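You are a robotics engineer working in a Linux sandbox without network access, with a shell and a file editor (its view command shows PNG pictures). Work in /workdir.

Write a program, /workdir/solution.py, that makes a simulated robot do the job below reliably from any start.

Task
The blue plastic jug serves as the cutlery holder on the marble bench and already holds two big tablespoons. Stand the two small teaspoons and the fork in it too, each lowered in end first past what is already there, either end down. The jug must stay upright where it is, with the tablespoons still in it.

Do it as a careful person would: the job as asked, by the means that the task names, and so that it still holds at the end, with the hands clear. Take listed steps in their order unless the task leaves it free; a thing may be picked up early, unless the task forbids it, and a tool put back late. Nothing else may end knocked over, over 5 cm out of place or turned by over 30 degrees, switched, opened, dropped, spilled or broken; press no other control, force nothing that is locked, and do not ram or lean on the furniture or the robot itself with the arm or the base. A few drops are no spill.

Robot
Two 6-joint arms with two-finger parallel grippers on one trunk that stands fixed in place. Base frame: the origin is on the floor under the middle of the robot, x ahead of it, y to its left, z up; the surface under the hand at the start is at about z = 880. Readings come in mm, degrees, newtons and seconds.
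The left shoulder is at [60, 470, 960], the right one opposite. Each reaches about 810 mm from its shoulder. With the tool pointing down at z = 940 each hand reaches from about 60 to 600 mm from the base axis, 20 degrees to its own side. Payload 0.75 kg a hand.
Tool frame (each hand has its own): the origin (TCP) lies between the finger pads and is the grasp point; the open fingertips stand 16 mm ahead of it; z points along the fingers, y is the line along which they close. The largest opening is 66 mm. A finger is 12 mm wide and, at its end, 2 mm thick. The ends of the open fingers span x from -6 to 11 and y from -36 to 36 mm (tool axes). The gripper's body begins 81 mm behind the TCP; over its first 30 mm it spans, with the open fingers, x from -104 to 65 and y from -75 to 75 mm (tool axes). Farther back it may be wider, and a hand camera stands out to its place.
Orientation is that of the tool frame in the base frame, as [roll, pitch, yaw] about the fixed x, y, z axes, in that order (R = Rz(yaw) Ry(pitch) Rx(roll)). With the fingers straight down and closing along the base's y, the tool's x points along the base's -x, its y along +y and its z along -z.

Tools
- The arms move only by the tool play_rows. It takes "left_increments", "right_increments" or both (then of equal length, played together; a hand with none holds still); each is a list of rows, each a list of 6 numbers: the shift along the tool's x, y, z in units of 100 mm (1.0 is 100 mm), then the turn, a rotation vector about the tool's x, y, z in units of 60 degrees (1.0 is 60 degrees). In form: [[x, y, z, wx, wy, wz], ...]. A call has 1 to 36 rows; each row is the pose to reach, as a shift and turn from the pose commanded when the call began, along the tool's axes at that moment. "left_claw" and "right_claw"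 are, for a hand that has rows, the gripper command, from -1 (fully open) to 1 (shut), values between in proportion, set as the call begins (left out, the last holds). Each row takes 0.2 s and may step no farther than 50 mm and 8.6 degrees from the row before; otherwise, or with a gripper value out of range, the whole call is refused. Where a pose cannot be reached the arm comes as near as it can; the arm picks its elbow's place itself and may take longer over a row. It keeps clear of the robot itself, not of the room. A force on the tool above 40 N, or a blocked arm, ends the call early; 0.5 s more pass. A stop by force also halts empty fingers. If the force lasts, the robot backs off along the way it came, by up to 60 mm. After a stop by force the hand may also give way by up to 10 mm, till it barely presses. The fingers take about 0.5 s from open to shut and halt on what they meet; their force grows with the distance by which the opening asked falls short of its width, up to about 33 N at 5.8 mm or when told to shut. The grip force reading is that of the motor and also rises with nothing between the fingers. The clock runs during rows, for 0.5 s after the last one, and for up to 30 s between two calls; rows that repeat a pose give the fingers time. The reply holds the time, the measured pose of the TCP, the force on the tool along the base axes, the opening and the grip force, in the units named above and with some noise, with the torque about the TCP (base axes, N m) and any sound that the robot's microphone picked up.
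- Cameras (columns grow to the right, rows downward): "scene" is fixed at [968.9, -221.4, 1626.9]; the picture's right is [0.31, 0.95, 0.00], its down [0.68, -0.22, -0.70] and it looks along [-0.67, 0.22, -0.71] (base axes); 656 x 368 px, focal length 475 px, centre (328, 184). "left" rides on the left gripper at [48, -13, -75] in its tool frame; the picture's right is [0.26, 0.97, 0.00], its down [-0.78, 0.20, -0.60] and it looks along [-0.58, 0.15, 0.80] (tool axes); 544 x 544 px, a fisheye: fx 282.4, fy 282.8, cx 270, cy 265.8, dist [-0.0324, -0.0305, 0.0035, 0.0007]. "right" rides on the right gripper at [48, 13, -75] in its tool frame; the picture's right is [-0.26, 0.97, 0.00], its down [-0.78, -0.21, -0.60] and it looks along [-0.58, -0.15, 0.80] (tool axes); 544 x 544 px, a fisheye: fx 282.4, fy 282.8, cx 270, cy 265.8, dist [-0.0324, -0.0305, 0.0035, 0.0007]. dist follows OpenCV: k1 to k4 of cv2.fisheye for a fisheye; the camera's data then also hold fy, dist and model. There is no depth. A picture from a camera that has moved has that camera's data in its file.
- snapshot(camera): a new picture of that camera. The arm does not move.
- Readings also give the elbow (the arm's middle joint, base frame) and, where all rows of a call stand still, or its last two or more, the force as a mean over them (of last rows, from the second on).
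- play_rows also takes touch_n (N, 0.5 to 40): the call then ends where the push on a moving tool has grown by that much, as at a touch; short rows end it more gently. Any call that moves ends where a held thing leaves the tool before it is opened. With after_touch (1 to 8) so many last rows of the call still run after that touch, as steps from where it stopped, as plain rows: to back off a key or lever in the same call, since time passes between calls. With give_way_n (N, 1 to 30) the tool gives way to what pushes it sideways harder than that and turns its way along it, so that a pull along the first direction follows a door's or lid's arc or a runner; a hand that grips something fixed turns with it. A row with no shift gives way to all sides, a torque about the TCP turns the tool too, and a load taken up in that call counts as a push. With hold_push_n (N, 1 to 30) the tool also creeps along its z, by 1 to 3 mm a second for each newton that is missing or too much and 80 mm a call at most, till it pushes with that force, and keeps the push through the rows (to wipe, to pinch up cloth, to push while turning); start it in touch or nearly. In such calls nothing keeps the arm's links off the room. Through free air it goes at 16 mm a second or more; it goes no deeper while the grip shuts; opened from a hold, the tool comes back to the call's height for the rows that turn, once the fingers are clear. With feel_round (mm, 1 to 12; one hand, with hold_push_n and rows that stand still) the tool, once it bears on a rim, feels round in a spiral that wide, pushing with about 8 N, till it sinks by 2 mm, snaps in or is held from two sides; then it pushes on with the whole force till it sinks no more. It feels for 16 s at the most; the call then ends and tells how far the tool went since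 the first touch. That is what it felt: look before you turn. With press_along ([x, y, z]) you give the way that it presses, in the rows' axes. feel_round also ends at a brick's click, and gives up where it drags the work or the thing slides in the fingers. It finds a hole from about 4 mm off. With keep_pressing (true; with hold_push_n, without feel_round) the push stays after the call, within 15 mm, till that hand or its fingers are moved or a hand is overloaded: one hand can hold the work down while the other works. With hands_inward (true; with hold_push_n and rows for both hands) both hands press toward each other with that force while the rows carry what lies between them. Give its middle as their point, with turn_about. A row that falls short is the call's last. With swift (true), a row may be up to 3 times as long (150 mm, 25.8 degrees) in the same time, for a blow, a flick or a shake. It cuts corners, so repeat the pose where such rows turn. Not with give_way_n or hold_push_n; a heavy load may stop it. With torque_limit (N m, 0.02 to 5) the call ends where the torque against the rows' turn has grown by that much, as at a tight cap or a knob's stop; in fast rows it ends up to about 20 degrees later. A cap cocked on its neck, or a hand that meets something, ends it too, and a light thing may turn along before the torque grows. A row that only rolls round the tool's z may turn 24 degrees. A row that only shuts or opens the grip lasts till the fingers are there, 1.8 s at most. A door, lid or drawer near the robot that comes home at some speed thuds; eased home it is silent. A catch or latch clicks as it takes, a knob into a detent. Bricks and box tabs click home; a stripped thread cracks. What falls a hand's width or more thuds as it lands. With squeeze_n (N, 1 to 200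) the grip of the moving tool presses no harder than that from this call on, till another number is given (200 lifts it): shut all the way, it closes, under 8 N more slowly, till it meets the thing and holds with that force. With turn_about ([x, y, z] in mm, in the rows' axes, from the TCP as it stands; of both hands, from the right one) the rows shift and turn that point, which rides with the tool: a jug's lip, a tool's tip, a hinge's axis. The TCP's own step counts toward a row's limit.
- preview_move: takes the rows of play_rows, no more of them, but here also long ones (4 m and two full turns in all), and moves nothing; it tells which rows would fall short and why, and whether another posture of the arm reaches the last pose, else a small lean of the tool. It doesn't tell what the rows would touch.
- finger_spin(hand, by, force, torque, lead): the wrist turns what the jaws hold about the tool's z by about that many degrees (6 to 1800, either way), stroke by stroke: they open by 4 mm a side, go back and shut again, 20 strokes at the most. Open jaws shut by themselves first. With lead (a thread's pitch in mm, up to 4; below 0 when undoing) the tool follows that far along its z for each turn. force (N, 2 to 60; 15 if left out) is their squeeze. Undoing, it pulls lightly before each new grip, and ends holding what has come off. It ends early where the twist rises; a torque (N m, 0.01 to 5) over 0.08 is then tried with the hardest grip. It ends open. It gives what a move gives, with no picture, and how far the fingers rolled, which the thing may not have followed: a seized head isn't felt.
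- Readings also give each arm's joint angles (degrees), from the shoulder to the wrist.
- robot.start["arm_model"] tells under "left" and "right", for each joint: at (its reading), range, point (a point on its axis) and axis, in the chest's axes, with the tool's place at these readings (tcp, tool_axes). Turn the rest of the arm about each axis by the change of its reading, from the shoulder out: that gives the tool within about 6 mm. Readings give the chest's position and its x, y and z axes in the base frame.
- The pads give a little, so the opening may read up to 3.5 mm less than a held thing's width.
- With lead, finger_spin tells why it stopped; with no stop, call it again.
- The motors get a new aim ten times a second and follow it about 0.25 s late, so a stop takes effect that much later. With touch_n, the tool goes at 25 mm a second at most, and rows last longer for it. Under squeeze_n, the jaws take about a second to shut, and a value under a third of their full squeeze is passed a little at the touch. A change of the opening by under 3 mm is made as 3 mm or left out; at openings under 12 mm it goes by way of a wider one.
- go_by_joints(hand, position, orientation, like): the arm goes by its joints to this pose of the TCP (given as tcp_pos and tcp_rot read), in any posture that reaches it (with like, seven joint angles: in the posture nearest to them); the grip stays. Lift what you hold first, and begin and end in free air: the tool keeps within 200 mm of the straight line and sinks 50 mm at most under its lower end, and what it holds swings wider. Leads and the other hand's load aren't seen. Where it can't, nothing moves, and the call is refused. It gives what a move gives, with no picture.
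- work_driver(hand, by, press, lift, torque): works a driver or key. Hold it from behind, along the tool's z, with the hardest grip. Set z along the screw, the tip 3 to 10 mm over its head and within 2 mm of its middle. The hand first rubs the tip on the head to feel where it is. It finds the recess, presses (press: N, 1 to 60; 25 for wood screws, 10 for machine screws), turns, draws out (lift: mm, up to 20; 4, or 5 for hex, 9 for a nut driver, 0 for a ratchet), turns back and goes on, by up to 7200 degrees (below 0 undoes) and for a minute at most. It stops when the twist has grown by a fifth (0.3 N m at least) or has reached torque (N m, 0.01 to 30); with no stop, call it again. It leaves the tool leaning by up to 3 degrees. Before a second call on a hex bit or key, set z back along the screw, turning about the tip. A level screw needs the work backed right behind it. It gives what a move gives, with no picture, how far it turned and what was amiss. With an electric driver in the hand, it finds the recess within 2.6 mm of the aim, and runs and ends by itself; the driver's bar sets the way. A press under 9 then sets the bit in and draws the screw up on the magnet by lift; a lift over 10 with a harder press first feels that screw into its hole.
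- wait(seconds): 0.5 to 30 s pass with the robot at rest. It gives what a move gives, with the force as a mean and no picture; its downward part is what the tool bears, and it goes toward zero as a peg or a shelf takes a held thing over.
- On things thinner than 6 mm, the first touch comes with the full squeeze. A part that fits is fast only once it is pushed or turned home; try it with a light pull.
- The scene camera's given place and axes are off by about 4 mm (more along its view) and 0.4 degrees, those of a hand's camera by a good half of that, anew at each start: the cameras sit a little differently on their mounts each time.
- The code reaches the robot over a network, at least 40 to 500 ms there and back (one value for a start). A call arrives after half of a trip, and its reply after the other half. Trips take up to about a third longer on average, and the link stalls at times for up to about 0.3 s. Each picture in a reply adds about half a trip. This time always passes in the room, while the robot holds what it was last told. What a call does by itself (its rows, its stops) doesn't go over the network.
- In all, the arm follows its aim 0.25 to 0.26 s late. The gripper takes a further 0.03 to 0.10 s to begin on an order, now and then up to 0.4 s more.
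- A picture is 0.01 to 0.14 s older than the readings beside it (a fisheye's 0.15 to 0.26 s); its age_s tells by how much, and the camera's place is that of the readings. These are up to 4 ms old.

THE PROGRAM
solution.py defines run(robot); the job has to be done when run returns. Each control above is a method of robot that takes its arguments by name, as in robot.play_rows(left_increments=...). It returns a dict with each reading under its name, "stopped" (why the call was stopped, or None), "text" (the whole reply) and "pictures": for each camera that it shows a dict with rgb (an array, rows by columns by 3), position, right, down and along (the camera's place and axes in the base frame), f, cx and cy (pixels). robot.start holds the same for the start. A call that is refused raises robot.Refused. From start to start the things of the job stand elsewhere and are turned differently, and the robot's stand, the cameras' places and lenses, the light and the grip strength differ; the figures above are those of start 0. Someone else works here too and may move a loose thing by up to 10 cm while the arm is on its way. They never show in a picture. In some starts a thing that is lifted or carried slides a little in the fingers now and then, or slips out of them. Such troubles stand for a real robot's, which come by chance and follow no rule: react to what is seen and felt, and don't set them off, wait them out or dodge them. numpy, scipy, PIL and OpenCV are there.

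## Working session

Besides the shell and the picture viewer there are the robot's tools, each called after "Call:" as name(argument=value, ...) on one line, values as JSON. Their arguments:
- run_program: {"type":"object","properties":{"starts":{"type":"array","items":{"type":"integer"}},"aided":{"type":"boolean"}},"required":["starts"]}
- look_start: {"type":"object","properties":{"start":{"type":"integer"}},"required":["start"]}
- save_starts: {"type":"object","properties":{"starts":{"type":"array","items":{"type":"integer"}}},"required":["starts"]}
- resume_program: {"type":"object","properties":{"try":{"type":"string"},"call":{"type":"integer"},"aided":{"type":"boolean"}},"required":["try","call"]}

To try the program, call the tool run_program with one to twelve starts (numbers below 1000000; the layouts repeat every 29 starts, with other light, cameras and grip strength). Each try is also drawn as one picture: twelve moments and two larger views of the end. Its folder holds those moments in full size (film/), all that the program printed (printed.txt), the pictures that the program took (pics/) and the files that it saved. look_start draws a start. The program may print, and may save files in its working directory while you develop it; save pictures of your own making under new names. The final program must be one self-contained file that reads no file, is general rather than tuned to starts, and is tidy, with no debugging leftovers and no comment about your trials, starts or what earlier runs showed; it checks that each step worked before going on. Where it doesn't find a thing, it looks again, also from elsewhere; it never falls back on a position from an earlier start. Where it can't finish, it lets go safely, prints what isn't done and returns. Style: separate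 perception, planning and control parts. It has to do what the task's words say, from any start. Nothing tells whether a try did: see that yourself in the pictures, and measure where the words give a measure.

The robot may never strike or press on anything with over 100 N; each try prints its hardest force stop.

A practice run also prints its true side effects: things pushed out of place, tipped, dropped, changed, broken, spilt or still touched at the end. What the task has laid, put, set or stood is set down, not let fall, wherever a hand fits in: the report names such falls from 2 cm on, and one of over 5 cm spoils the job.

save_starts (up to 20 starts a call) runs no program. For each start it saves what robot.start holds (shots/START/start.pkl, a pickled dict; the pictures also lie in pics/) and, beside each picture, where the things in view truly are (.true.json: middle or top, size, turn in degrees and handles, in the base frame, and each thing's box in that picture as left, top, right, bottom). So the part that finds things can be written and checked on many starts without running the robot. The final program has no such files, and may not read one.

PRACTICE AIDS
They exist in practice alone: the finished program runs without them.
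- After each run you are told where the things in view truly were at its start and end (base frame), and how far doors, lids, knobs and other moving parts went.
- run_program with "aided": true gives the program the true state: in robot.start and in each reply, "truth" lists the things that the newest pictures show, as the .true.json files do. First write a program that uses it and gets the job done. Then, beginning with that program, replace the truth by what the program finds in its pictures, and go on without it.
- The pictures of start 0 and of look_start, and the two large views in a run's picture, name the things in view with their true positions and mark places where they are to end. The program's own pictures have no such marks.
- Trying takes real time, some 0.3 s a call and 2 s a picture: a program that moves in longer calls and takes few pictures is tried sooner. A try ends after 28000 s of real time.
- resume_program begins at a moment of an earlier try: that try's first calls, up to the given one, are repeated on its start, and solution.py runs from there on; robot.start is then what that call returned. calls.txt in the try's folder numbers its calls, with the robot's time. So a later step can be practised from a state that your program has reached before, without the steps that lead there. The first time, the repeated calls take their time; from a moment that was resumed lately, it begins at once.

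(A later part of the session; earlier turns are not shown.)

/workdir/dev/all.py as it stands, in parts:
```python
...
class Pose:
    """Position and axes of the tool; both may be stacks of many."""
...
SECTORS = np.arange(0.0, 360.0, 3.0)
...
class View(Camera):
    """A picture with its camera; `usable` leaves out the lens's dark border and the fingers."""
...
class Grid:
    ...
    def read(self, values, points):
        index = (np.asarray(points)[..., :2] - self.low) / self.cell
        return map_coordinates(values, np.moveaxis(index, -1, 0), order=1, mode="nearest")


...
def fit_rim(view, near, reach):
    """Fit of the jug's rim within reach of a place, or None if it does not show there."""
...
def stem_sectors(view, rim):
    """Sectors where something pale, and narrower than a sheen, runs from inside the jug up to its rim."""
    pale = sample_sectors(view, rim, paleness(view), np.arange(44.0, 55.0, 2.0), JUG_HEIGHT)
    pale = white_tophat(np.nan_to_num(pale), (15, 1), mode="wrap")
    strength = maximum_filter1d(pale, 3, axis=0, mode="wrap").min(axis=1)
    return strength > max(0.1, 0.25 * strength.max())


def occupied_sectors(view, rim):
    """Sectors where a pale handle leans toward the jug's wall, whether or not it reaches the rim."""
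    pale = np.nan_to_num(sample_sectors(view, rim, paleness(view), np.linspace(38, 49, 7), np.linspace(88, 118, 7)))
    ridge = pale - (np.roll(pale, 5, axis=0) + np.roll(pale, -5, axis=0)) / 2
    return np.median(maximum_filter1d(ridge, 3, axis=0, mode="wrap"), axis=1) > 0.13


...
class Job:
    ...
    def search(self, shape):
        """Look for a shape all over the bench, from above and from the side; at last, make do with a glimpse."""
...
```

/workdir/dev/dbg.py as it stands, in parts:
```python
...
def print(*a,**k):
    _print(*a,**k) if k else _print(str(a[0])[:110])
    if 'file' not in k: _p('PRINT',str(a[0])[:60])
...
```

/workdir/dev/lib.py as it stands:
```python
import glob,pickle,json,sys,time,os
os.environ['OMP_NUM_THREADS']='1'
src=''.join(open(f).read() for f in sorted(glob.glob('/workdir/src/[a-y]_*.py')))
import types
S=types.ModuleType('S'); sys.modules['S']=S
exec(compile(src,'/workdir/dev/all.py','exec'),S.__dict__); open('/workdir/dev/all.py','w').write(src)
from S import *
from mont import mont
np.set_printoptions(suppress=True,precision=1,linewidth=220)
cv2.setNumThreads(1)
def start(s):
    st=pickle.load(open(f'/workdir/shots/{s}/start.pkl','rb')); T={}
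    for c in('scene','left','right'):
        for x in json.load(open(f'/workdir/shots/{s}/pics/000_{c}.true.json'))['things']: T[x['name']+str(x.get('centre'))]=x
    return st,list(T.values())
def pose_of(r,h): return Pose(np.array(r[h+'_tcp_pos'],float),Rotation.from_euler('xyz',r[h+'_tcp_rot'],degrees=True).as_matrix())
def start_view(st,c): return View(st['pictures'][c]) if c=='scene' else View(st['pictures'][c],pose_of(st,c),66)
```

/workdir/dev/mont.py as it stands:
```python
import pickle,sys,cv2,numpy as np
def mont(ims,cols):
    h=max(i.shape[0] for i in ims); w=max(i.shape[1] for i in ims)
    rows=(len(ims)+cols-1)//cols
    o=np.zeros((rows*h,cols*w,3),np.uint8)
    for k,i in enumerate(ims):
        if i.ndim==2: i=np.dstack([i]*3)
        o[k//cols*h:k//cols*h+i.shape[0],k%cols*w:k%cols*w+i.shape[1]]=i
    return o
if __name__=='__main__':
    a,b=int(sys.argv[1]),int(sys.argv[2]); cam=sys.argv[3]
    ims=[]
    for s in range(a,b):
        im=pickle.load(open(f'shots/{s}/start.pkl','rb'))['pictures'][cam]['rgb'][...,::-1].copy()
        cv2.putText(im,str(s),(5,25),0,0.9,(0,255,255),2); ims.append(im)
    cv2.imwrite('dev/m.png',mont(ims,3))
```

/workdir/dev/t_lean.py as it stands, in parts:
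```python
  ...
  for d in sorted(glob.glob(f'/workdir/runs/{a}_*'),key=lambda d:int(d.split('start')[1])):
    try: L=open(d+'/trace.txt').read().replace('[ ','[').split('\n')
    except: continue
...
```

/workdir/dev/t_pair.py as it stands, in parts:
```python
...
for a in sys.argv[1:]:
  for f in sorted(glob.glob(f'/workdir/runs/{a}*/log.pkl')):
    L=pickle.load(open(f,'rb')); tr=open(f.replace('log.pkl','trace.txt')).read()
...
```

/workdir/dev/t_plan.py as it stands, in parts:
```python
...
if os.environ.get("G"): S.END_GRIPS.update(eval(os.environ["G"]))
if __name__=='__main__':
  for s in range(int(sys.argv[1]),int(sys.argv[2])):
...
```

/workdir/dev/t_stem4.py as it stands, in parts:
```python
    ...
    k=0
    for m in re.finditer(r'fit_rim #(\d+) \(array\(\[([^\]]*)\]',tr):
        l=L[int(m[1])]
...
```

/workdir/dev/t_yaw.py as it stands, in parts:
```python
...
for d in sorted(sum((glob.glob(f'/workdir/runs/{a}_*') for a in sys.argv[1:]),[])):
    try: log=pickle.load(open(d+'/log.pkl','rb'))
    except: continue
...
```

View /workdir/dev/m.png

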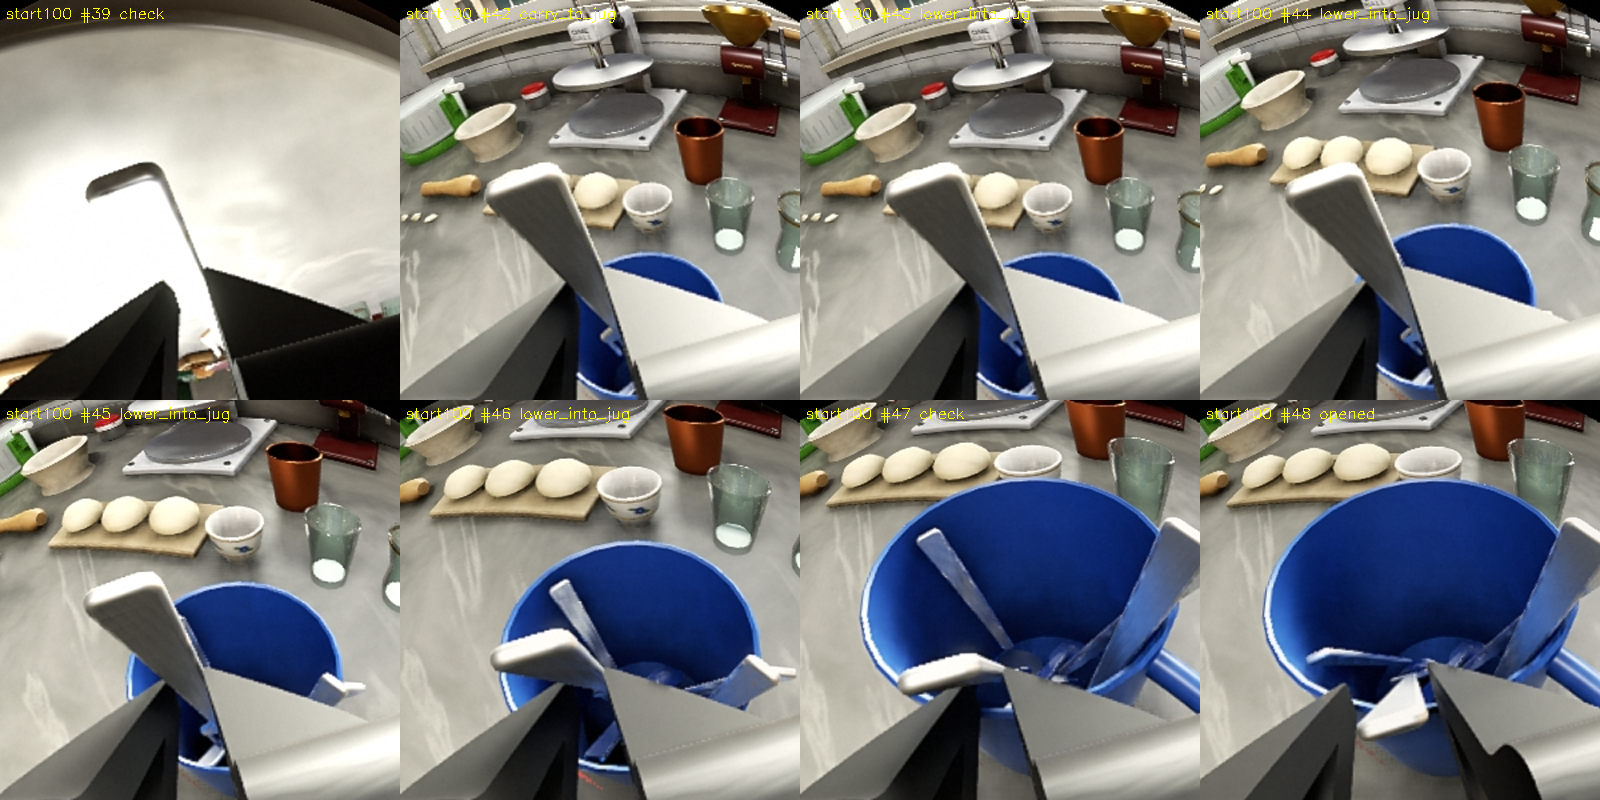

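```bash
cd /workdir/dev; cat > t_occ5.py <<'EOF'
from lib import *
import re
from scipy.ndimage import label
def groups(m):
    if m.all() or not m.any(): return []
    k=np.argmin(m); lab,n=label(np.roll(m,-k)); s=np.roll(SECTORS,-k)
    return [f'{s[lab==i][0]:.0f}-{s[lab==i][-1]:.0f}' for i in range(1,n+1)]
def looks(runs):
  for d in sorted(sum((glob.glob(f'/workdir/runs/{a}*') for a in runs),[])):
    log=pickle.load(open(d+'/log.pkl','rb')); L=open(d+'/trace.txt').read().split('\n')
    for i,l in enumerate(L):
        m=re.search(r'fit_rim #(\d+) \(array\(\[([^\]]*)\]',l)
        if m and 'in jug' in ''.join(L[i+1:i+3]):
            e=log[int(m[1])]; v=View(e['pic'],Pose(*e['pose']),e['width']); rim=fit_rim(v,np.array(eval(m[2])),30)
            T=[k.split('in jug ')[1] for k in L[i+1:i+8] if 'in jug' in k]
            if rim: yield d[14:],int(m[1]),v,rim,T,e
if __name__=='__main__':
  for d,i,v,rim,T,e in looks(sys.argv[1:]):
    T=[t for t in T if 'table' not in t]
    if any(int(re.search(r'z(\d+)',t)[1])<942 for t in T) or os.environ.get('ALL'):
        print(d,i,'occ',groups(occupied_sectors(v,rim)),'stem',groups(stem_sectors(v,rim)),[t[0]+' '.join(t.split()[1:4]).replace('side','s') for t in T])
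EOF
python3 t_occ5.py 038 040 042 045 | tr -d "'"
```

```text
038_start174 16 occ [180-201, 261-267, 279-294] stem [264-288] [tr4 s146 z927]
038_start174 34 occ [114-132, 180-198, 261-288] stem [264-282] [tr13 s63 z928, tr5 s143 z927]
038_start185 58 occ [144-162, 183-204, 231-243, 252-270, 324-339] stem [231-240, 249-264, 324-339] [tr18 s171 z937, tr11 s100 z928, fr44 s332 z980]
038_start197 42 occ [78-87, 111-138, 234-246, 318-336] stem [75-87, 108-129] [tr35 s313 z944, tr17 s267 z937]
038_start197 61 occ [105-123, 231-246, 348-6] stem [102-126, 228-234, 0-12] [tr30 s336 z942, tr19 s264 z938, fr46 s4 z979]
040_start175 21 occ [225-231, 243-261, 285-297] stem [234-252] [tr30 s315 z940]
040_start175 36 occ [186-201, 216-231, 351-9] stem [186-195, 213-225] [tr34 s0 z945, tr20 s276 z932]
040_start175 51 occ [9-15, 30-42, 186-201, 216-231] stem [24-39, 186-195, 213-225] [tr37 s9 z945, tr21 s275 z932, fr44 s31 z979]
042_start174 17 occ [186-204, 258-270, 285-300] stem [261-267, 279-294] [tr2 s180 z926]
042_start174 38 occ [186-204, 258-270, 282-297, 330-348] stem [261-267, 276-291] [tr36 s341 z945, tr4 s153 z926]
042_start174 57 occ [192-210, 258-273, 285-297, 354-21] stem [264-270, 279-288, 354-9] [tr31 s356 z940, tr13 s153 z928, fr33 s11 z980]
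042_start175 52 occ [6-21, 183-201, 222-225, 234-252, 258-264] stem [6-18, 225-249] [tr15 s148 z931, tr27 s278 z940, fr46 s9 z979]
042_start178 43 occ [123-138, 261-276, 333-351] stem [249-255, 261-273] [tr38 s346 z945, tr26 s111 z940]
042_start178 65 occ [99-120, 237-249, 267-282, 330-348] stem [102-114, 237-249, 264-276] [tr37 s346 z945, tr34 s97 z941, fr37 s117 z979]
042_start185 39 occ [84-93, 234-243, 255-279] stem [237-243, 249-267] [tr36 s82 z944, tr28 s297 z940]
042_start187 54 occ [102-117, 126-141, 255-273, 336-351] stem [249-267, 336-348] [tr22 s69 z936, tr29 s121 z942, fr37 s346 z975]
045_start100 20 occ [126-141, 252-270] stem [243-264] [tr16 s79 z932]
045_start100 35 occ [54-72, 159-180, 255-270] stem [246-264] [tr3 s180 z927, tr34 s63 z945]
045_start100 50 occ [132-150, 177-204, 255-273] stem [192-204, 246-267] [tr8 s247 z927, tr25 s119 z940, fr31 s189 z969]
045_start107 50 occ [21-30, 141-156, 210-228, 354-9] stem [3-12, 18-30, 144-156] [tr27 s345 z941, tr34 s220 z945, fr46 s153 z979]
045_start174 16 occ [162-183, 261-273, 291-303] stem [162-174, 267-273, 288-297] [tr10 s119 z928]
045_start174 35 occ [165-186, 267-285, 339-357] stem [264-282] [tr36 s350 z945, tr11 s128 z928]
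045_start174 54 occ [93-111, 165-183, 270-288, 342-0] stem [99-111, 267-285] [tr36 s350 z945, tr11 s128 z928, fr44 s107 z978]
045_start175 53 occ [87-99, 108-120, 240-267] stem [96-108, 234-255] [tr33 s273 z942, tr30 s66 z941, fr46 s103 z979]
```

```bash
cd /workdir; ls; wc -l src/*.py; cat dev/build.sh; cat src/d_room.py
```

```text
dev
pics
runs
shots
solution.py
src
start0
  169 src/a_head.py
  261 src/b_see.py
  157 src/c_see2.py
  166 src/d_room.py
  183 src/f_arm.py
  116 src/g_route.py
  269 src/h_grasp.py
  190 src/m_control.py
  303 src/p_job.py
 1814 total
#!/bin/bash
# usage: build.sh [extra files appended]
cd /workdir; cat src/[a-y]_*.py "$@" > solution.py; python3 -m py_compile solution.py && wc -l solution.py; rm -rf __pycache__


def crowding(apart):
    """What it costs to stand a piece on a side that is this far from a teaspoon's, whose bowl needs room."""
    return np.interp(np.abs(wrap(apart)), (0, 40, 50, 60, 75), (12.0, 9.0, 4.0, 0.5, 0.0))


class Jug:
    """The jug as an obstacle.  Until it has been looked into, every sector counts as taken."""

    FIELD_LOW, FIELD_SHAPE, FIELD_CELL = np.array([-171.0, -171.0, 0.0]), (115, 115, 92), 3.0

    def __init__(self, foot):
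        self.foot, self.added = foot, []
        self.occupied = np.ones(len(SECTORS), bool)
        self.set_sectors(self.occupied, self.occupied)

    @property
    def rim(self):
        return self.foot + JUG_HEIGHT * UP

    def set_sectors(self, stems, handle):
        """A stem stands for a tablespoon, steep or slanting; where no handle showed, the stems hide it."""
        self.stems, self.handle = stems, handle
        outline = np.concatenate([np.linspace(a, b, 5) for a, b in zip(JUG_HANDLE, JUG_HANDLE[1:])])
        points = [sector_points(*(outline + [out, 0]).T)[handle if handle.any() else stems] + UP * up
                  for out in (-3, 4) for up in (-3, 4)]
        for foot_radius, across in product(np.arange(-12.0, 30.0, 6.0), np.arange(-18.0, 19.0, 3.0)):
            run = np.array([JUG_RIM_RADIUS - 5 - foot_radius, JUG_HEIGHT])
            along = np.arange(0, TABLESPOON_LENGTH, 3.0)
            along = along[(across == 0) | (np.hypot((along - 30) / 30, across / 19) < 1)]
            line = [foot_radius, JUG_FLOOR] + np.outer(along, run / np.linalg.norm(run))
            points.append((sector_points(*line.T) + across * toward(SECTORS + 90)[:, None])[stems])
        points = np.concatenate([part.reshape(-1, 3) for part in points + self.added])
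        free = np.ones(self.FIELD_SHAPE, bool)
        free[tuple(np.round((points - self.FIELD_LOW) / self.FIELD_CELL).astype(int).T)] = False
        self.field = (distance_transform_edt(free) * self.FIELD_CELL - 2.0).astype(np.float32)

    def note_sectors(self, stems, handle):
        """Take in what a look has shown; once pieces have been added, only stems near the known ones count."""
        if self.added:
            stems, handle = stems & maximum_filter1d(self.stems, 25, mode="wrap"), self.handle
        if stems.any():
            self.set_sectors(stems, handle)

    def add(self, points):
        """Count in a piece that now stands in the jug, given by points over the jug's foot, its own foot first."""
        self.added.append(points)
        self.set_sectors(self.stems, self.handle)

    def replace_last(self, points):
        del self.added[-1]
        self.add(points)

    def side_costs(self, sides, radii):
        """What it costs to stand a piece's foot on these sides, for the nearness of those that are taken.

        The tablespoons' bowls lie near the middle, so a foot at a smaller radius counts as nearer to them.
        """
        to_stems = np.abs(wrap(SECTORS[self.stems] - sides[:, None])).min(axis=1) + 3 * (radii - 22)
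        costs = 8 * shortfall(to_stems, 85, 35) + 25 * shortfall(to_stems, 57, 35)
        for points in self.added:
            foot_and_top = points[[0, points[:, 2].argmax()]]
            costs += crowding(sides[:, None] - heading_of(foot_and_top)).max(axis=1)
        return costs

    def wall_distance(self, points):
        radius, height = level_distance(points, self.foot), points[..., 2] - self.foot[2]
        wall_height = np.clip(height, 0, JUG_HEIGHT)
        wall_radius = np.interp(wall_height, [0, JUG_HEIGHT], [JUG_BASE_RADIUS, JUG_RIM_RADIUS]) - JUG_WALL / 2
        return np.hypot(radius - wall_radius, height - wall_height) - JUG_WALL / 2

    def cutlery_distance(self, points):
        """Distance to what stands in the jug, and to its handle."""
        index = np.moveaxis((points - self.foot - self.FIELD_LOW) / self.FIELD_CELL, -1, 0)
        return map_coordinates(self.field, index, order=1, cval=1000.0)

    def distance(self, points):
        return np.minimum(self.wall_distance(points), self.cutlery_distance(points))


class Room:
    """What is known of the bench: where it is bare, the jug, and the pieces that lie about."""

    def __init__(self):
        self.grid = Grid(*WORK_AREA, 3.0, BENCH_Z)
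        self.votes = np.zeros(self.grid.points.shape[:2])
        self.jug, self.pieces = None, []
        self.front_edge = WORK_AREA[0][0]
        self.to_clutter = np.full(self.votes.shape, 1000.0)

    def take_in(self, view):
        """Let one more view vote on where the bench is bare; where the jug's blue hides it, it has no say."""
        pixels = view.project(self.grid.points)
        hidden = view.sample(cv2.dilate((blueness(view) > 0.6).astype(np.uint8), disc(4)), pixels) > 0
        seen, bare = view.shows(pixels) & ~hidden, bare_bench(view, self.grid)
        first_view = not self.votes.any()
        self.votes += np.where(bare, 1.0, -1.0) * seen * (1.0 if view.on_hand else 0.6)
        if view.on_hand or first_view:
            self._find_front_edge(view, seen, bare)
        self.update_clutter()

    def _find_front_edge(self, view, seen, bare):
        first, columns = bare.argmax(axis=0), np.arange(bare.shape[1])
        edge = self.grid.points[first, columns]
        valid = (first > 5) & seen[first - 5, columns] & ((self.votes > 0).argmax(axis=0) > first - 25)
        if view.on_hand:
            valid &= np.abs(edge[:, 1] - view.position[1]) < 200
        if valid.sum() > 30:
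            self.front_edge = np.median(edge[valid, 0])

    def note_jug(self, foot):
        if foot is not None and self.jug is None:
            self.jug = Jug(foot)
        elif foot is not None:
            self.jug.foot = foot

    def note_pieces(self, seen, around, within=100.0):
        """Replace the pieces known near a place, and earlier sightings of the same ones, by those seen now."""
        self.pieces = seen + [old for old in self.pieces if level_distance(old.centre, around) > within
                              and all(np.median(new.distance(old.spine())) > 30 for new in seen)]
        self.update_clutter()

    def may_hold(self, piece):
        """Whether a piece could lie there: on the bench, mostly on bare marble, and not under the jug."""
        spine = piece.spine()
        return (self.to_front_edge(piece.centre) > -20 and np.median(self.grid.read(self.to_clutter, spine)) > -25
                and (self.jug is None or piece.distance(self.jug.foot) > JUG_BASE_RADIUS - 10))

    def sweep(self):
        """Places from which the whole bench within reach is seen, row by row."""
        (_, right), (far, left) = REACHED_AREA
        rows = np.arange(self.front_edge + 90, far - 40, 160)
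        sides = np.linspace(left - 80, right + 80, 7)
        return [np.array([x, y, BENCH_Z]) for row, x in enumerate(rows) for y in sides[::(-1) ** row]]

    def update_clutter(self):
        points = self.grid.points
        known = (self.votes > 0) | (self.to_front_edge(points) < 30)
        for piece in self.pieces:
            known |= piece.distance(points) < 35
        if self.jug is not None:
            known |= level_distance(points, self.jug.foot) < JUG_HANDLE_REACH
        self.to_clutter = (distance_transform_edt(known) - distance_transform_edt(~known)) * self.grid.cell

    def to_front_edge(self, points):
        return points[..., 0] - self.front_edge

    def clutter_distance(self, points):
        out, over = self.grid.read(self.to_clutter, points), points[..., 2] - BENCH_Z - CLUTTER_HEIGHT
        return np.hypot(np.maximum(out, 0), np.maximum(over, 0)) + np.minimum(np.maximum(out, over), 0)

    def things_distance(self, points):
        distance = self.clutter_distance(points)
        return distance if self.jug is None else np.minimum(distance, self.jug.distance(points))

    def distance(self, points):
        return np.minimum(self.things_distance(points), points[..., 2] - BENCH_Z)

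    def pieces_distance(self, points, besides):
        over = np.maximum(points[..., 2] - BENCH_Z - 2 * PIECE_Z, 0)
        distance = np.full(over.shape, 1000.0)
        for piece in self.pieces:
            if piece is not besides:
                distance = np.minimum(distance, np.hypot(np.maximum(piece.distance(points) - 12, 0), over))
        return distance
```

```bash
cd /workdir; cat src/f_arm.py src/h_grasp.py
```

```text
# ----------------------------------------------------------------------------------------------
# Planning
# ----------------------------------------------------------------------------------------------

FULL_OPENING = 66.0
GRASP_OPENING = 36.0
ROLLED_OPENING = 16.0
RELEASE_OPENING = 22.0
END_GRIPS = {"teaspoon": 19.0, "fork": 50.0}
LOOK_HEIGHTS = (100.0, 45.0)
LOOK_SLANTS = (0.0, 170.0)
CAMERA_FROM_TIP = np.array([44.0, 0.0, -91.0])
ENTRY_HEIGHT = 150.0
CHECKED_HEIGHTS = (2.0, 15.0, 30.0, 50.0, 75.0, 110.0, ENTRY_HEIGHT)
DRIFT_HEIGHT = 45.0
DESCENT_STOPS = (ENTRY_HEIGHT, 110.0, 75.0, DRIFT_HEIGHT, 26.0)
LAST_LEAN = 3.0
MIN_WRIST_BEND = 8.0
STRETCHED_ELBOW = 56.0
FINGERTIP_BALLS = 16

# How a piece may stand when it is let go: its foot's distance from the jug's axis, how far the foot drifts
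# inward on the last stretch down, its lean toward the wall, how far short of the floor it stops, and a cost.
# A teaspoon with its foot near the wall would slide along it; the drift takes the foot round the tablespoons'
# bowls to nearer the middle.  It stops short only where the hand does not fit in any deeper.
STANCES = {"teaspoon": [(14, 0, 12, 0, 0.6), (18, 0, 11.5, 0, 0.0), (19, 5, 9, 0, 0.2), (21, 0, 10.5, 0, 0.5),
                        (21, 4, 8.5, 0, 0.6), (21, 8, 7, 0, 0.8), (24, 6, 6.5, 0, 3.0),
                        (18, 0, 11.5, 10, 4.0), (21, 0, 10.5, 10, 4.5), (21, 6, 8, 10, 4.5)],
           "fork": [(13, 0, 11.5, 0, 0.3), (17, 0, 10, 0, 0.0), (22, 0, 8, 0, 0.2), (26, 0, 7, 0, 0.5),
                    (22, 0, 6, 0, 1.2)]}

# How far the fingers may be turned from pointing at the nearest wall.  The fork is held above the rim, so the
# hand may also come to it from outside.
SPINS = {"teaspoon": (-40, -25, -12, 0, 12, 25, 40), "fork": (-40, -20, 0, 20, 40, 140, 160, 180, 200, 220)}

# Weight, wanted gap and needed gap for the fingertips, the rest of the hand and the piece.  The models of the
# things are a little too large, so where nothing else will do a gap may fall short by that allowance.
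MODEL_ALLOWANCE = 6.0
WALL_MARGINS = ((4, 8, 1), (4, 14, 2), (4, 8, 1))
CUTLERY_MARGINS = ((2, 5, -3), (4, 14, -2), (8, 7, -7))


class Kinematics:
    """One arm's geometry.  Joint vectors leave out the idle third reading and may be stacks."""

    def __init__(self, start, hand):
        model = start["arm_model"][hand]
        points = np.array([*model["point"], model["tcp"]]) + start["chest position"]
        self.shoulder = points[1]
        self.sense = np.sign(model["axis"][0][2])
        self.limits = np.delete(np.array(model["range"], float), 2, axis=0)
        self.limits[4, 0] = MIN_WRIST_BEND
        links = np.diff(points[[1, 3, 5, -1]], axis=0)
        self.lengths = np.linalg.norm(links, axis=1)
        upper_arm = rot_z(-self.sense * model["at"][0]) @ links[0]
        self.crook = np.degrees(np.arctan2(upper_arm[0], upper_arm[2])) - model["at"][1]

    def chain(self, joints):
        """Elbow, wrist and the tool's pose."""
        q = np.moveaxis(joints, -1, 0)
        base = rot_z(self.sense * q[0])
        forearm = base @ rot_y(q[1] + q[2])
        axes = forearm @ rot_z(self.sense * q[3]) @ rot_y(q[4]) @ rot_z(self.sense * q[5])
        elbow = self.shoulder + (base @ rot_y(q[1] + self.crook))[..., 2] * self.lengths[0]
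        wrist = elbow + forearm[..., 2] * self.lengths[1]
        return elbow, wrist, Pose(wrist + axes[..., 2] * self.lengths[2], axes)

    def pose(self, joints):
        return self.chain(joints)[2]

    def solve(self, pose):
        """Joints for a pose with the elbow up and the wrist bent forward; NaN where out of reach."""
        upper, fore, hand = self.lengths
        wrist = pose.position - pose.axes[..., 2] * hand - self.shoulder
        cosine = (np.sum(wrist ** 2, axis=-1) - upper ** 2 - fore ** 2) / (2 * upper * fore)
        elbow = np.arccos(np.where(np.abs(cosine) <= 1, cosine, np.nan))
        pitch = (np.arctan2(np.hypot(wrist[..., 0], wrist[..., 1]), wrist[..., 2])
                 - np.arctan2(fore * np.sin(elbow), upper + fore * cosine))
        base, pitch, elbow = heading_of(wrist), np.degrees(pitch), np.degrees(elbow)
        rest = transposed(rot_z(base) @ rot_y(pitch + elbow)) @ pose.axes
        return np.stack([self.sense * base, pitch - self.crook, elbow + self.crook,
                         self.sense * heading_of(rest[..., 2]),
                         np.degrees(np.arccos(np.clip(rest[..., 2, 2], -1, 1))),
                         self.sense * heading_of(rest[..., 2, :] * [-1, 1, 1])], -1)

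    def slack(self, joints):
        """Degrees to the nearest joint limit, the stretched elbow or the straight wrist."""
        room = np.minimum(joints - self.limits[:, 0], self.limits[:, 1] - joints).min(axis=-1)
        return np.nan_to_num(np.minimum(room, joints[..., 2] - self.crook - 8.0), nan=-180.0)

    def line(self, start, goal, step):
        """Joints along the straight way between two poses."""
        swing = turn_vector(goal.axes @ start.axes.T)
        count = max(np.linalg.norm(goal.position - start.position) / step, np.linalg.norm(swing) / 4.0)
        share = np.linspace(0, 1, int(count) + 2)[1:, None]
        return self.solve(Pose(start.position + share * (goal.position - start.position),
                               turn(share * swing) @ start.axes))


def box_balls(low, high, radius):
    """Balls (centre, radius) that fill a box."""
    spans = [np.linspace(a + radius, b - radius, int(np.ceil((b - a) / (1.8 * radius) - 0.15)))
             for a, b in zip(low, high)]
    centres = np.column_stack(combinations(*spans))
    return np.c_[centres, np.full(len(centres), radius * 1.15)]


@lru_cache
def gripper_balls(camera_side, opening):
    """The gripper as balls in tool axes, the fingertips first."""
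    balls = []
    for z, side in product((14, 8, 1, -7, -16, -26, -37, -49, -62, -72), (-1, 1)):
        edges = finger_corners(np.array([z]), opening, side).reshape(2, 2, 3)
        radius = max(abs(edges[0, 1, 1] - edges[0, 0, 1]) / 2, 2.0)
        balls.extend(np.c_[edges.mean(axis=1) + [[radius, 0, 0], [-radius, 0, 0]], [1.15 * radius] * 2])
    return np.concatenate([balls, box_balls((-24, -75, -111), (24, 75, -81), 14),
                           box_balls((-110, -21, -143), (-56, 21, -97), 12),
                           box_balls((-60, -21, -115), (-24, 21, -86), 10),
                           box_balls((28, 13 * camera_side - 11, -112), (65, 13 * camera_side + 11, -75), 9),
                           [(0, 0, -130, 42), (-40, 0, -135, 28), (0, 0, -165, 42), (0, 0, -200, 48)]])


@dataclass
class Hold:
    """A piece in the fingers: its handle's end and its axes, the first toward the head, in tool axes."""
    grasp: "Grasp"
    end: np.ndarray
    axes: np.ndarray

    @property
    def shape(self):
        return self.grasp.shape

    def at(self, from_handle_end):
        return self.end + np.asarray(from_handle_end, float)[..., None] * self.axes[:, 0]

    @property
    def foot(self):
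        """The end that goes into the jug first."""
        return self.at(self.shape.solid_length)

    def pivoted(self, pitch, yaw=0.0):
        """The hold once the piece has turned about the pinch."""
        pinch, swing = self.at(self.grasp.from_end), rot_y(pitch) @ rot_x(yaw)
        return Hold(self.grasp, pinch + swing @ (self.end - pinch), swing @ self.axes)

    def place(self, pose, piece_points):
        return pose.place(self.end + piece_points @ self.axes.T)

    def balls(self):
        """The piece as small balls round its outline."""
        outline = self.shape.points[::4] + [self.shape.length / 2, 0, 0]
        outline[:, 0] = np.minimum(outline[:, 0], self.shape.solid_length - 3)
        outline[:, 1] -= np.clip(outline[:, 1], -3, 3)
        return np.c_[self.end + outline @ self.axes.T, np.full(len(outline), 3.0)]


@dataclass
class Body:
    """An arm with its gripper at some opening and perhaps a piece in it."""
    kinematics: Kinematics
    camera: np.ndarray
    opening: float = FULL_OPENING
    hold: Hold = None

    def balls(self, joints):
        """Centres and radii of the balls that make up the hand, what it holds and the forearm."""
        elbow, wrist, pose = self.kinematics.chain(joints)
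        hand = gripper_balls(np.sign(self.camera[1]), round(self.opening))
        if self.hold is not None:
            hand = np.r_[hand, self.hold.balls()]
        forearm = wrist[..., None, :] + np.linspace(0, 1, 6)[:, None] * (elbow - wrist)[..., None, :]
        return np.concatenate([pose.place(hand[:, :3]), forearm], axis=-2), np.r_[hand[:, 3], [45.0] * 6]

    def gaps(self, joints, distance):
        """Each ball's gap to the things that a distance function describes."""
        centres, radii = self.balls(np.nan_to_num(joints))
        return distance(centres) - radii

    def clearance(self, joints, distance):
        return self.gaps(joints, distance).min(axis=-1)


def plan_bench_look(body, room, start, target, slant=0.0):
    """A look down on a place of the bench, from about `slant` to one side, that the jug does not hide."""
    side, out, height = combinations(np.arange(0, 360, 45), (60, 120, 170), (235, 280))
    eyes = target + np.r_[[235 * UP, 280 * UP], toward(side) * out[:, None] + np.outer(height, UP)]
    costs = ((level_distance(eyes, target) - slant) / 120) ** 2 + (eyes[:, 2] - BENCH_Z - 235) / 150
    if room.jug is not None:
        rays = target + np.linspace(0.1, 0.8, 15)[:, None, None] * (eyes - target)
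        costs += 3 * shortfall(room.jug.distance(rays).min(axis=0), 50, -5)
    return plan_look(body, room, start, target, eyes, costs, (8.0, 18.0))


def plan_jug_look(body, room, start, sideways_cost, travel_cost=1 / 150):
    """A look into the jug; the cost given is that of a camera 70 mm off its axis."""
    side, out, height = combinations(np.arange(0, 360, 30), (15, 45, 75, 110, 150), (180, 210, 240, 275))
    eyes = room.jug.rim + toward(side) * out[:, None] + np.outer(height, UP)
    costs = sideways_cost * (out / 70) ** 2 + (height - 180) / 250
    return plan_look(body, room, start, room.jug.rim, eyes, costs, (5.0,), travel_cost)


@dataclass(frozen=True)
class Grasp:
    """A pinch by the edges, so far from the handle's end, with the tool leaning along the piece.

    To spare the arm some reach the tool may come rolled about the piece.  Little of that is left at
    the bench, where the higher finger would pass over the thin handle.
    """
    shape: Shape
    from_end: float
    lean: float
    spin: float = 0.0
    roll: float = 0.0

    def pose(self, centre, heading, height=0.0, back=0.0):
        """The tool's pose for a piece that lies there, with the fingertips on the bench or so far up and back."""
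        tip = np.array([4.0 + np.clip(0.4 * self.lean, -7, 7), 0.0, 16.0])
        roll = self.roll * np.interp(height, [0, LOOK_HEIGHTS[0]], [0.25, 1])
        frame = rot_z(heading) @ rot_x(roll) @ rot_z(self.spin)
        at = centre + (self.from_end - self.shape.length / 2) * toward(heading) - PIECE_Z * UP
        return Pose.putting(tip, at + frame @ [-back, 0.0, height], frame @ leaning_tool(0.0, self.lean))

    def look_pose(self, centre, heading, height):
        """A pose on the way there, set back so that the camera sees the piece's near end too."""
        tail = self.shape.length - self.from_end if self.spin else self.from_end
        camera = leaning_tool(0.0, self.lean) @ CAMERA_FROM_TIP
        back = tail + 15 + camera[0] + (height + camera[2]) * np.tan(np.radians(self.lean - 15))
        return self.pose(centre, heading, height, max(back, 0.0))

    def hold(self):
        pose = self.pose(np.array([self.shape.length / 2, 0.0, 0.0]), 0.0)
        return Hold(self, -pose.position @ pose.axes, pose.axes.T)


def end_grasps(shape):
    """Grasps on the wide part of the handle that leave the head sticking out ahead of the fingers."""
    return [Grasp(shape, END_GRIPS[shape.name], lean) for lean in (48.0, 43.0, 37.0)]


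def middle_grasps(shape):
    """Grasps for moving a piece about on the bench, each with a cost for being askew."""
    options = product((0.38, 0.5), (0, 15, -15, 30, -30, 42), (0, 180), (0, 16, -16, 30, -30))
    return [((lean / 35) ** 2 + (roll / 13) ** 2, Grasp(shape, share * shape.length, lean, spin, roll))
            for share, lean, spin, roll in options]


def grasp_costs(body, room, grasp, centres, headings, besides):
    """For pieces lying at the given places: the cost of reach, and a function for that of clearance."""
    pose = grasp.pose(centres, headings)
    way = [pose.shifted(-10 * UP), pose.shifted(45 * UP),
           *(grasp.look_pose(centres, headings, height) for height in LOOK_HEIGHTS[::-1])]
    joints = np.stack([body.kinematics.solve(stop) for stop in way], 1)
    costs = (shortfall(body.kinematics.slack(joints).min(axis=1), 16, 4) + stretch_cost(joints).max(axis=1)
             + shortfall(room.to_front_edge(pose.position), 30, 8)
             + forbid(~(largest_step(joints) < 45)))
    empty = replace(body, opening=GRASP_OPENING, hold=None)

    def clearance_costs(batch):
        low = body.kinematics.solve(pose[batch])
        stops = np.concatenate([low[:, None], joints[batch, 1:]], 1)
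        return (3 * shortfall(empty.clearance(stops, room.jug.distance).min(axis=1), 30, 5)
                + 4 * shortfall(empty.clearance(stops, room.clutter_distance).min(axis=1), 25, -20)
                + 2 * shortfall(empty.clearance(low, partial(room.pieces_distance, besides=besides)), 15, 0))

    return costs, clearance_costs


def grasp_cost(body, room, grasp, piece):
    best = cheapest(*grasp_costs(body, room, grasp, piece.centre[None], np.array([piece.heading]), piece))
    return best[0] if best else np.inf


def free_spots(room, shape, besides):
    """Centres, headings and costs of places where a piece could be laid down."""
    x, y, headings = combinations(*(np.arange(low, high, 30) for low, high in zip(*WORK_AREA)),
                                  np.arange(0, 360, 15))
    centres = np.c_[x, y, np.full(len(x), BENCH_Z + PIECE_Z)]
    spines = centres[:, None] + np.linspace(-0.5, 0.5, 5)[:, None] * shape.length * toward(headings)[:, None]
    gaps = np.min([room.things_distance(spines), room.pieces_distance(spines, besides),
                   room.to_front_edge(spines)], axis=(0, 2))
    costs = shortfall(gaps, 70, 35) + forbid(room.grid.read(room.votes, spines).min(axis=1) < 0.3)
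    if room.jug is not None:
        costs += forbid(level_distance(centres, room.jug.foot) < JUG_HANDLE_REACH)
    free = np.isfinite(costs)
    return centres[free], headings[free], costs[free]


def plan_spot(room, piece, laying, taking, spent):
    """Cost and place of the best free spot near a piece, for the (body, grasp) pairs that lay and take it.

    It must differ from the spent spots, and should stay in reach if the piece lands a little farther off.
    """
    centres, headings, costs = free_spots(room, piece.shape, piece)
    if not len(costs):
        return None
    costs = costs + level_distance(centres, piece.centre) / 300 + np.abs(wrap(headings - piece.heading)) / 360
    for spot in spent:
        costs += forbid((level_distance(centres, spot.centre) < 40) & (np.abs(wrap(headings - spot.heading)) < 20))
    parts = [grasp_costs(body, room, grasp, centres, headings, piece) for body, grasp in (laying, taking)]
    body, grasp = taking
    farther = centres + 20 * toward(heading_of(centres - body.kinematics.shoulder))
    costs += np.minimum(grasp_costs(body, room, grasp, farther, headings, piece)[0], 4.0)
    best = cheapest(costs + 2 * sum(reach for reach, _ in parts),
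                    lambda batch: sum(check(batch) for _, check in parts))
    return best and (best[0], Piece(piece.shape, centres[best[1]], headings[best[1]]))


def way_out(pose):
    """Where open fingers go to leave a piece in the jug: up, since going back would drag its handle along."""
    return pose.shifted(65 * UP - 12 * pose.axes[..., 2])


@dataclass
class Placing:
    """How a held piece goes into the jug; the fields may be stacks.

    Its foot comes down to a place over the jug's foot, on a slope at the last.  The tool ends with the
    given axes; higher up it is swung from them, which spares the arm some reach.  Once let go, the
    piece tips along a heading until it meets the wall on some side.
    """
    foot: np.ndarray
    slope: np.ndarray
    axes: np.ndarray
    swing: np.ndarray
    heading: float
    side: float
    cost: float

    def __getitem__(self, index):
        return Placing(*(field[index] for field in vars(self).values()))

    def pose(self, hold, jug_foot, above):
        above = np.asarray(above, float)[..., None]
        foot = jug_foot + self.foot + above * UP + np.minimum(above, DRIFT_HEIGHT) * self.slope
        swing = np.interp(above, [50, ENTRY_HEIGHT], [0, 1]) * self.swing
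        return Pose.putting(hold.foot, foot, turn(swing) @ self.axes)

    def joints(self, body, rim, above, twist=np.zeros(3)):
        """Joints for these heights, making up for as much of the tool's twist as the arm can."""
        pose = self.pose(body.hold, rim - JUG_HEIGHT * UP, above)
        ways = [body.kinematics.solve(pose.untwisted(share * twist)) for share in (1.0, 0.5, 0.0)]
        return max(ways, key=lambda joints: min(body.kinematics.slack(joints).min(), 0.0))

    def resting(self, shape, side):
        """Points along the piece once its top has tipped against the wall on that side."""
        rise = min(shape.solid_length, JUG_HEIGHT)
        run = (JUG_RIM_RADIUS - 5) * toward(side) - self.foot * [1, 1, 0] + rise * UP
        along = np.linspace(0, shape.solid_length, 60)[:, None] * run / np.linalg.norm(run)
        return np.concatenate([self.foot + along[:count] + across * toward(side + 90)
                               for across, count in ((0, 60), (-9, 16), (9, 16))])


def all_placings(jug, hold):
    """Every stance at every spin all round the jug.  A spoon tips straight outward, a fork over its row of tines."""
    stances = np.array(STANCES[hold.shape.name])
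    foot_side, stance, spin = combinations(np.arange(0, 360, 10), range(len(stances)), SPINS[hold.shape.name])
    radius, drift, lean, short, costs = stances[stance.astype(int)].T
    askew = wrap(2 * spin) / 2
    outward, heading = toward(foot_side), foot_side + askew * (hold.shape is FORK)
    side = heading - np.degrees(np.arcsin(radius / JUG_RIM_RADIUS * np.sin(np.radians(heading - foot_side))))
    axes = turn(toward(heading + 90) * lean[:, None]) @ rot_z(foot_side + spin + 180) @ rot_y(90) @ hold.axes.T
    costs = (costs + (askew / 45) ** 2 + (spin > 90) + jug.side_costs(foot_side, radius + drift / 2)
             + 10 * shortfall(jug.cutlery_distance(jug.rim + (JUG_RIM_RADIUS - 8) * toward(side)), 30, -5))
    options = Placing(outward * radius[:, None] + np.outer(JUG_FLOOR + short, UP),
                      outward * drift[:, None] / DRIFT_HEIGHT, axes, np.zeros_like(outward), heading, side, costs)
    return options[np.isfinite(costs)]


def placing_options(kinematics, jug, hold):
    """Placings that the arm can reach, each with the swing that suits it best, and their costs so far."""
    options = all_placings(jug, hold)
    options = options[kinematics.slack(kinematics.solve(options.pose(hold, jug.foot, 0))) > 0]
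    back, around = combinations((0, 16, 30), (-30, 0, 30))
    swings = np.outer(back, toward(heading_of(jug.foot - kinematics.shoulder) - 90)) + np.outer(around, UP)
    costs = []
    for swing in swings:
        swung = replace(options, swing=swing)
        joints = np.stack([kinematics.solve(swung.pose(hold, jug.foot, above)) for above in CHECKED_HEIGHTS], 1)
        costs.append(shortfall(kinematics.slack(joints).min(axis=1), 14, 3) + forbid(~(largest_step(joints) < 35))
                     + stretch_cost(joints).max(axis=1) + np.sum((swing / [40, 40, 60]) ** 2))
    no_way_out = kinematics.slack(kinematics.solve(way_out(options.pose(hold, jug.foot, 0)))) < 0
    return replace(options, swing=swings[np.argmin(costs, axis=0)], cost=options.cost + np.min(costs, 0) + no_way_out)


def plan_placing(body, room, hold):
    """The best way to lower the piece, leaning so that its top will tip to a free wall; None if there is none."""
    jug, options = room.jug, placing_options(body.kinematics, room.jug, hold)
    empty, piece = replace(body, opening=RELEASE_OPENING, hold=None), hold.balls()

    def clearance_costs(batch):
        poses = [options[batch].pose(hold, jug.foot, above) for above in CHECKED_HEIGHTS[:-1]]
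        joints = np.stack([body.kinematics.solve(pose) for pose in (*poses, way_out(poses[0]))], 1)
        hand, radii = empty.balls(joints)
        load = np.stack([pose.place(piece[:, :3]) for pose in poses], 1)
        total = 4 * shortfall(empty.clearance(joints[:, 0], room.clutter_distance), 20, -20)
        for distance, margins in ((jug.wall_distance, WALL_MARGINS), (jug.cutlery_distance, CUTLERY_MARGINS)):
            gaps = (distance(hand) - radii).min(axis=1)
            parts = gaps[:, :FINGERTIP_BALLS], gaps[:, FINGERTIP_BALLS:], distance(load).min(axis=1) - piece[:, 3]
            for part, (weight, wanted, needed) in zip(parts, margins):
                gap = part.min(axis=1)
                total += weight * shortfall(np.maximum(gap, needed), wanted, needed)
                total += 80 * shortfall(gap, needed, needed - MODEL_ALLOWANCE)
        return total

    costs = full_costs(options.cost, clearance_costs)
    found = np.isfinite(costs)
    if not found.any():
        return None
    options = replace(options, cost=costs)[found]
    leaving_room = 0.0
    if hold.shape is TEASPOON and not jug.added:
        leaving_room = np.min(options.cost + 1.5 * crowding(options.side - options.side[:, None]), axis=1)
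    return options[np.argmin(options.cost + leaving_room)]


@dataclass
class Move:
    """What to do next with a piece: take it this way, and lay it on a spot or, with none, put it in the jug."""
    cost: float
    hand: str
    grasp: Grasp
    spot: Piece = None


def approach(hand, grasp):
    """What grasps have in common if they see a piece from much the same side."""
    return hand, grasp.from_end, grasp.spin


def plan_move(bodies, room, piece, spent, failures):
    """The best move for a piece, or None, given the spots tried for it and a count of failed approaches."""

    def taking_cost(hand, grasp):
        return grasp_cost(bodies[hand], room, grasp, piece) + 2.0 * failures[approach(hand, grasp)] ** 2

    restaging_cost = 3.0 * (1 + len(spent))
    placings = {(hand, grasp): plan_placing(body, room, grasp.hold())
                for hand, body in bodies.items() for grasp in end_grasps(piece.shape)}
    placings = {key: placing.cost for key, placing in placings.items() if placing}
    moves = [Move(cost + taking_cost(*key), *key) for key, cost in placings.items()]
    if placings and min(move.cost for move in moves) > min(placings.values()) + restaging_cost:
        finals = {approach(*key): key for key in sorted(placings, key=placings.get, reverse=True)}
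        for hand, body in bodies.items():
            takes = [(cost + taking_cost(hand, grasp), grasp) for cost, grasp in middle_grasps(piece.shape)]
            takes = [take for take in sorted(takes, key=lambda take: take[0])[:5] if np.isfinite(take[0])]
            for (cost, grasp), final in product(takes, finals.values()):
                if spot := plan_spot(room, piece, (body, grasp), (bodies[final[0]], final[1]), [piece, *spent]):
                    moves.append(Move(cost + spot[0] + placings[final] + restaging_cost, hand, grasp, spot[1]))
    return min((move for move in moves if np.isfinite(move.cost)), key=lambda move: move.cost, default=None)
```

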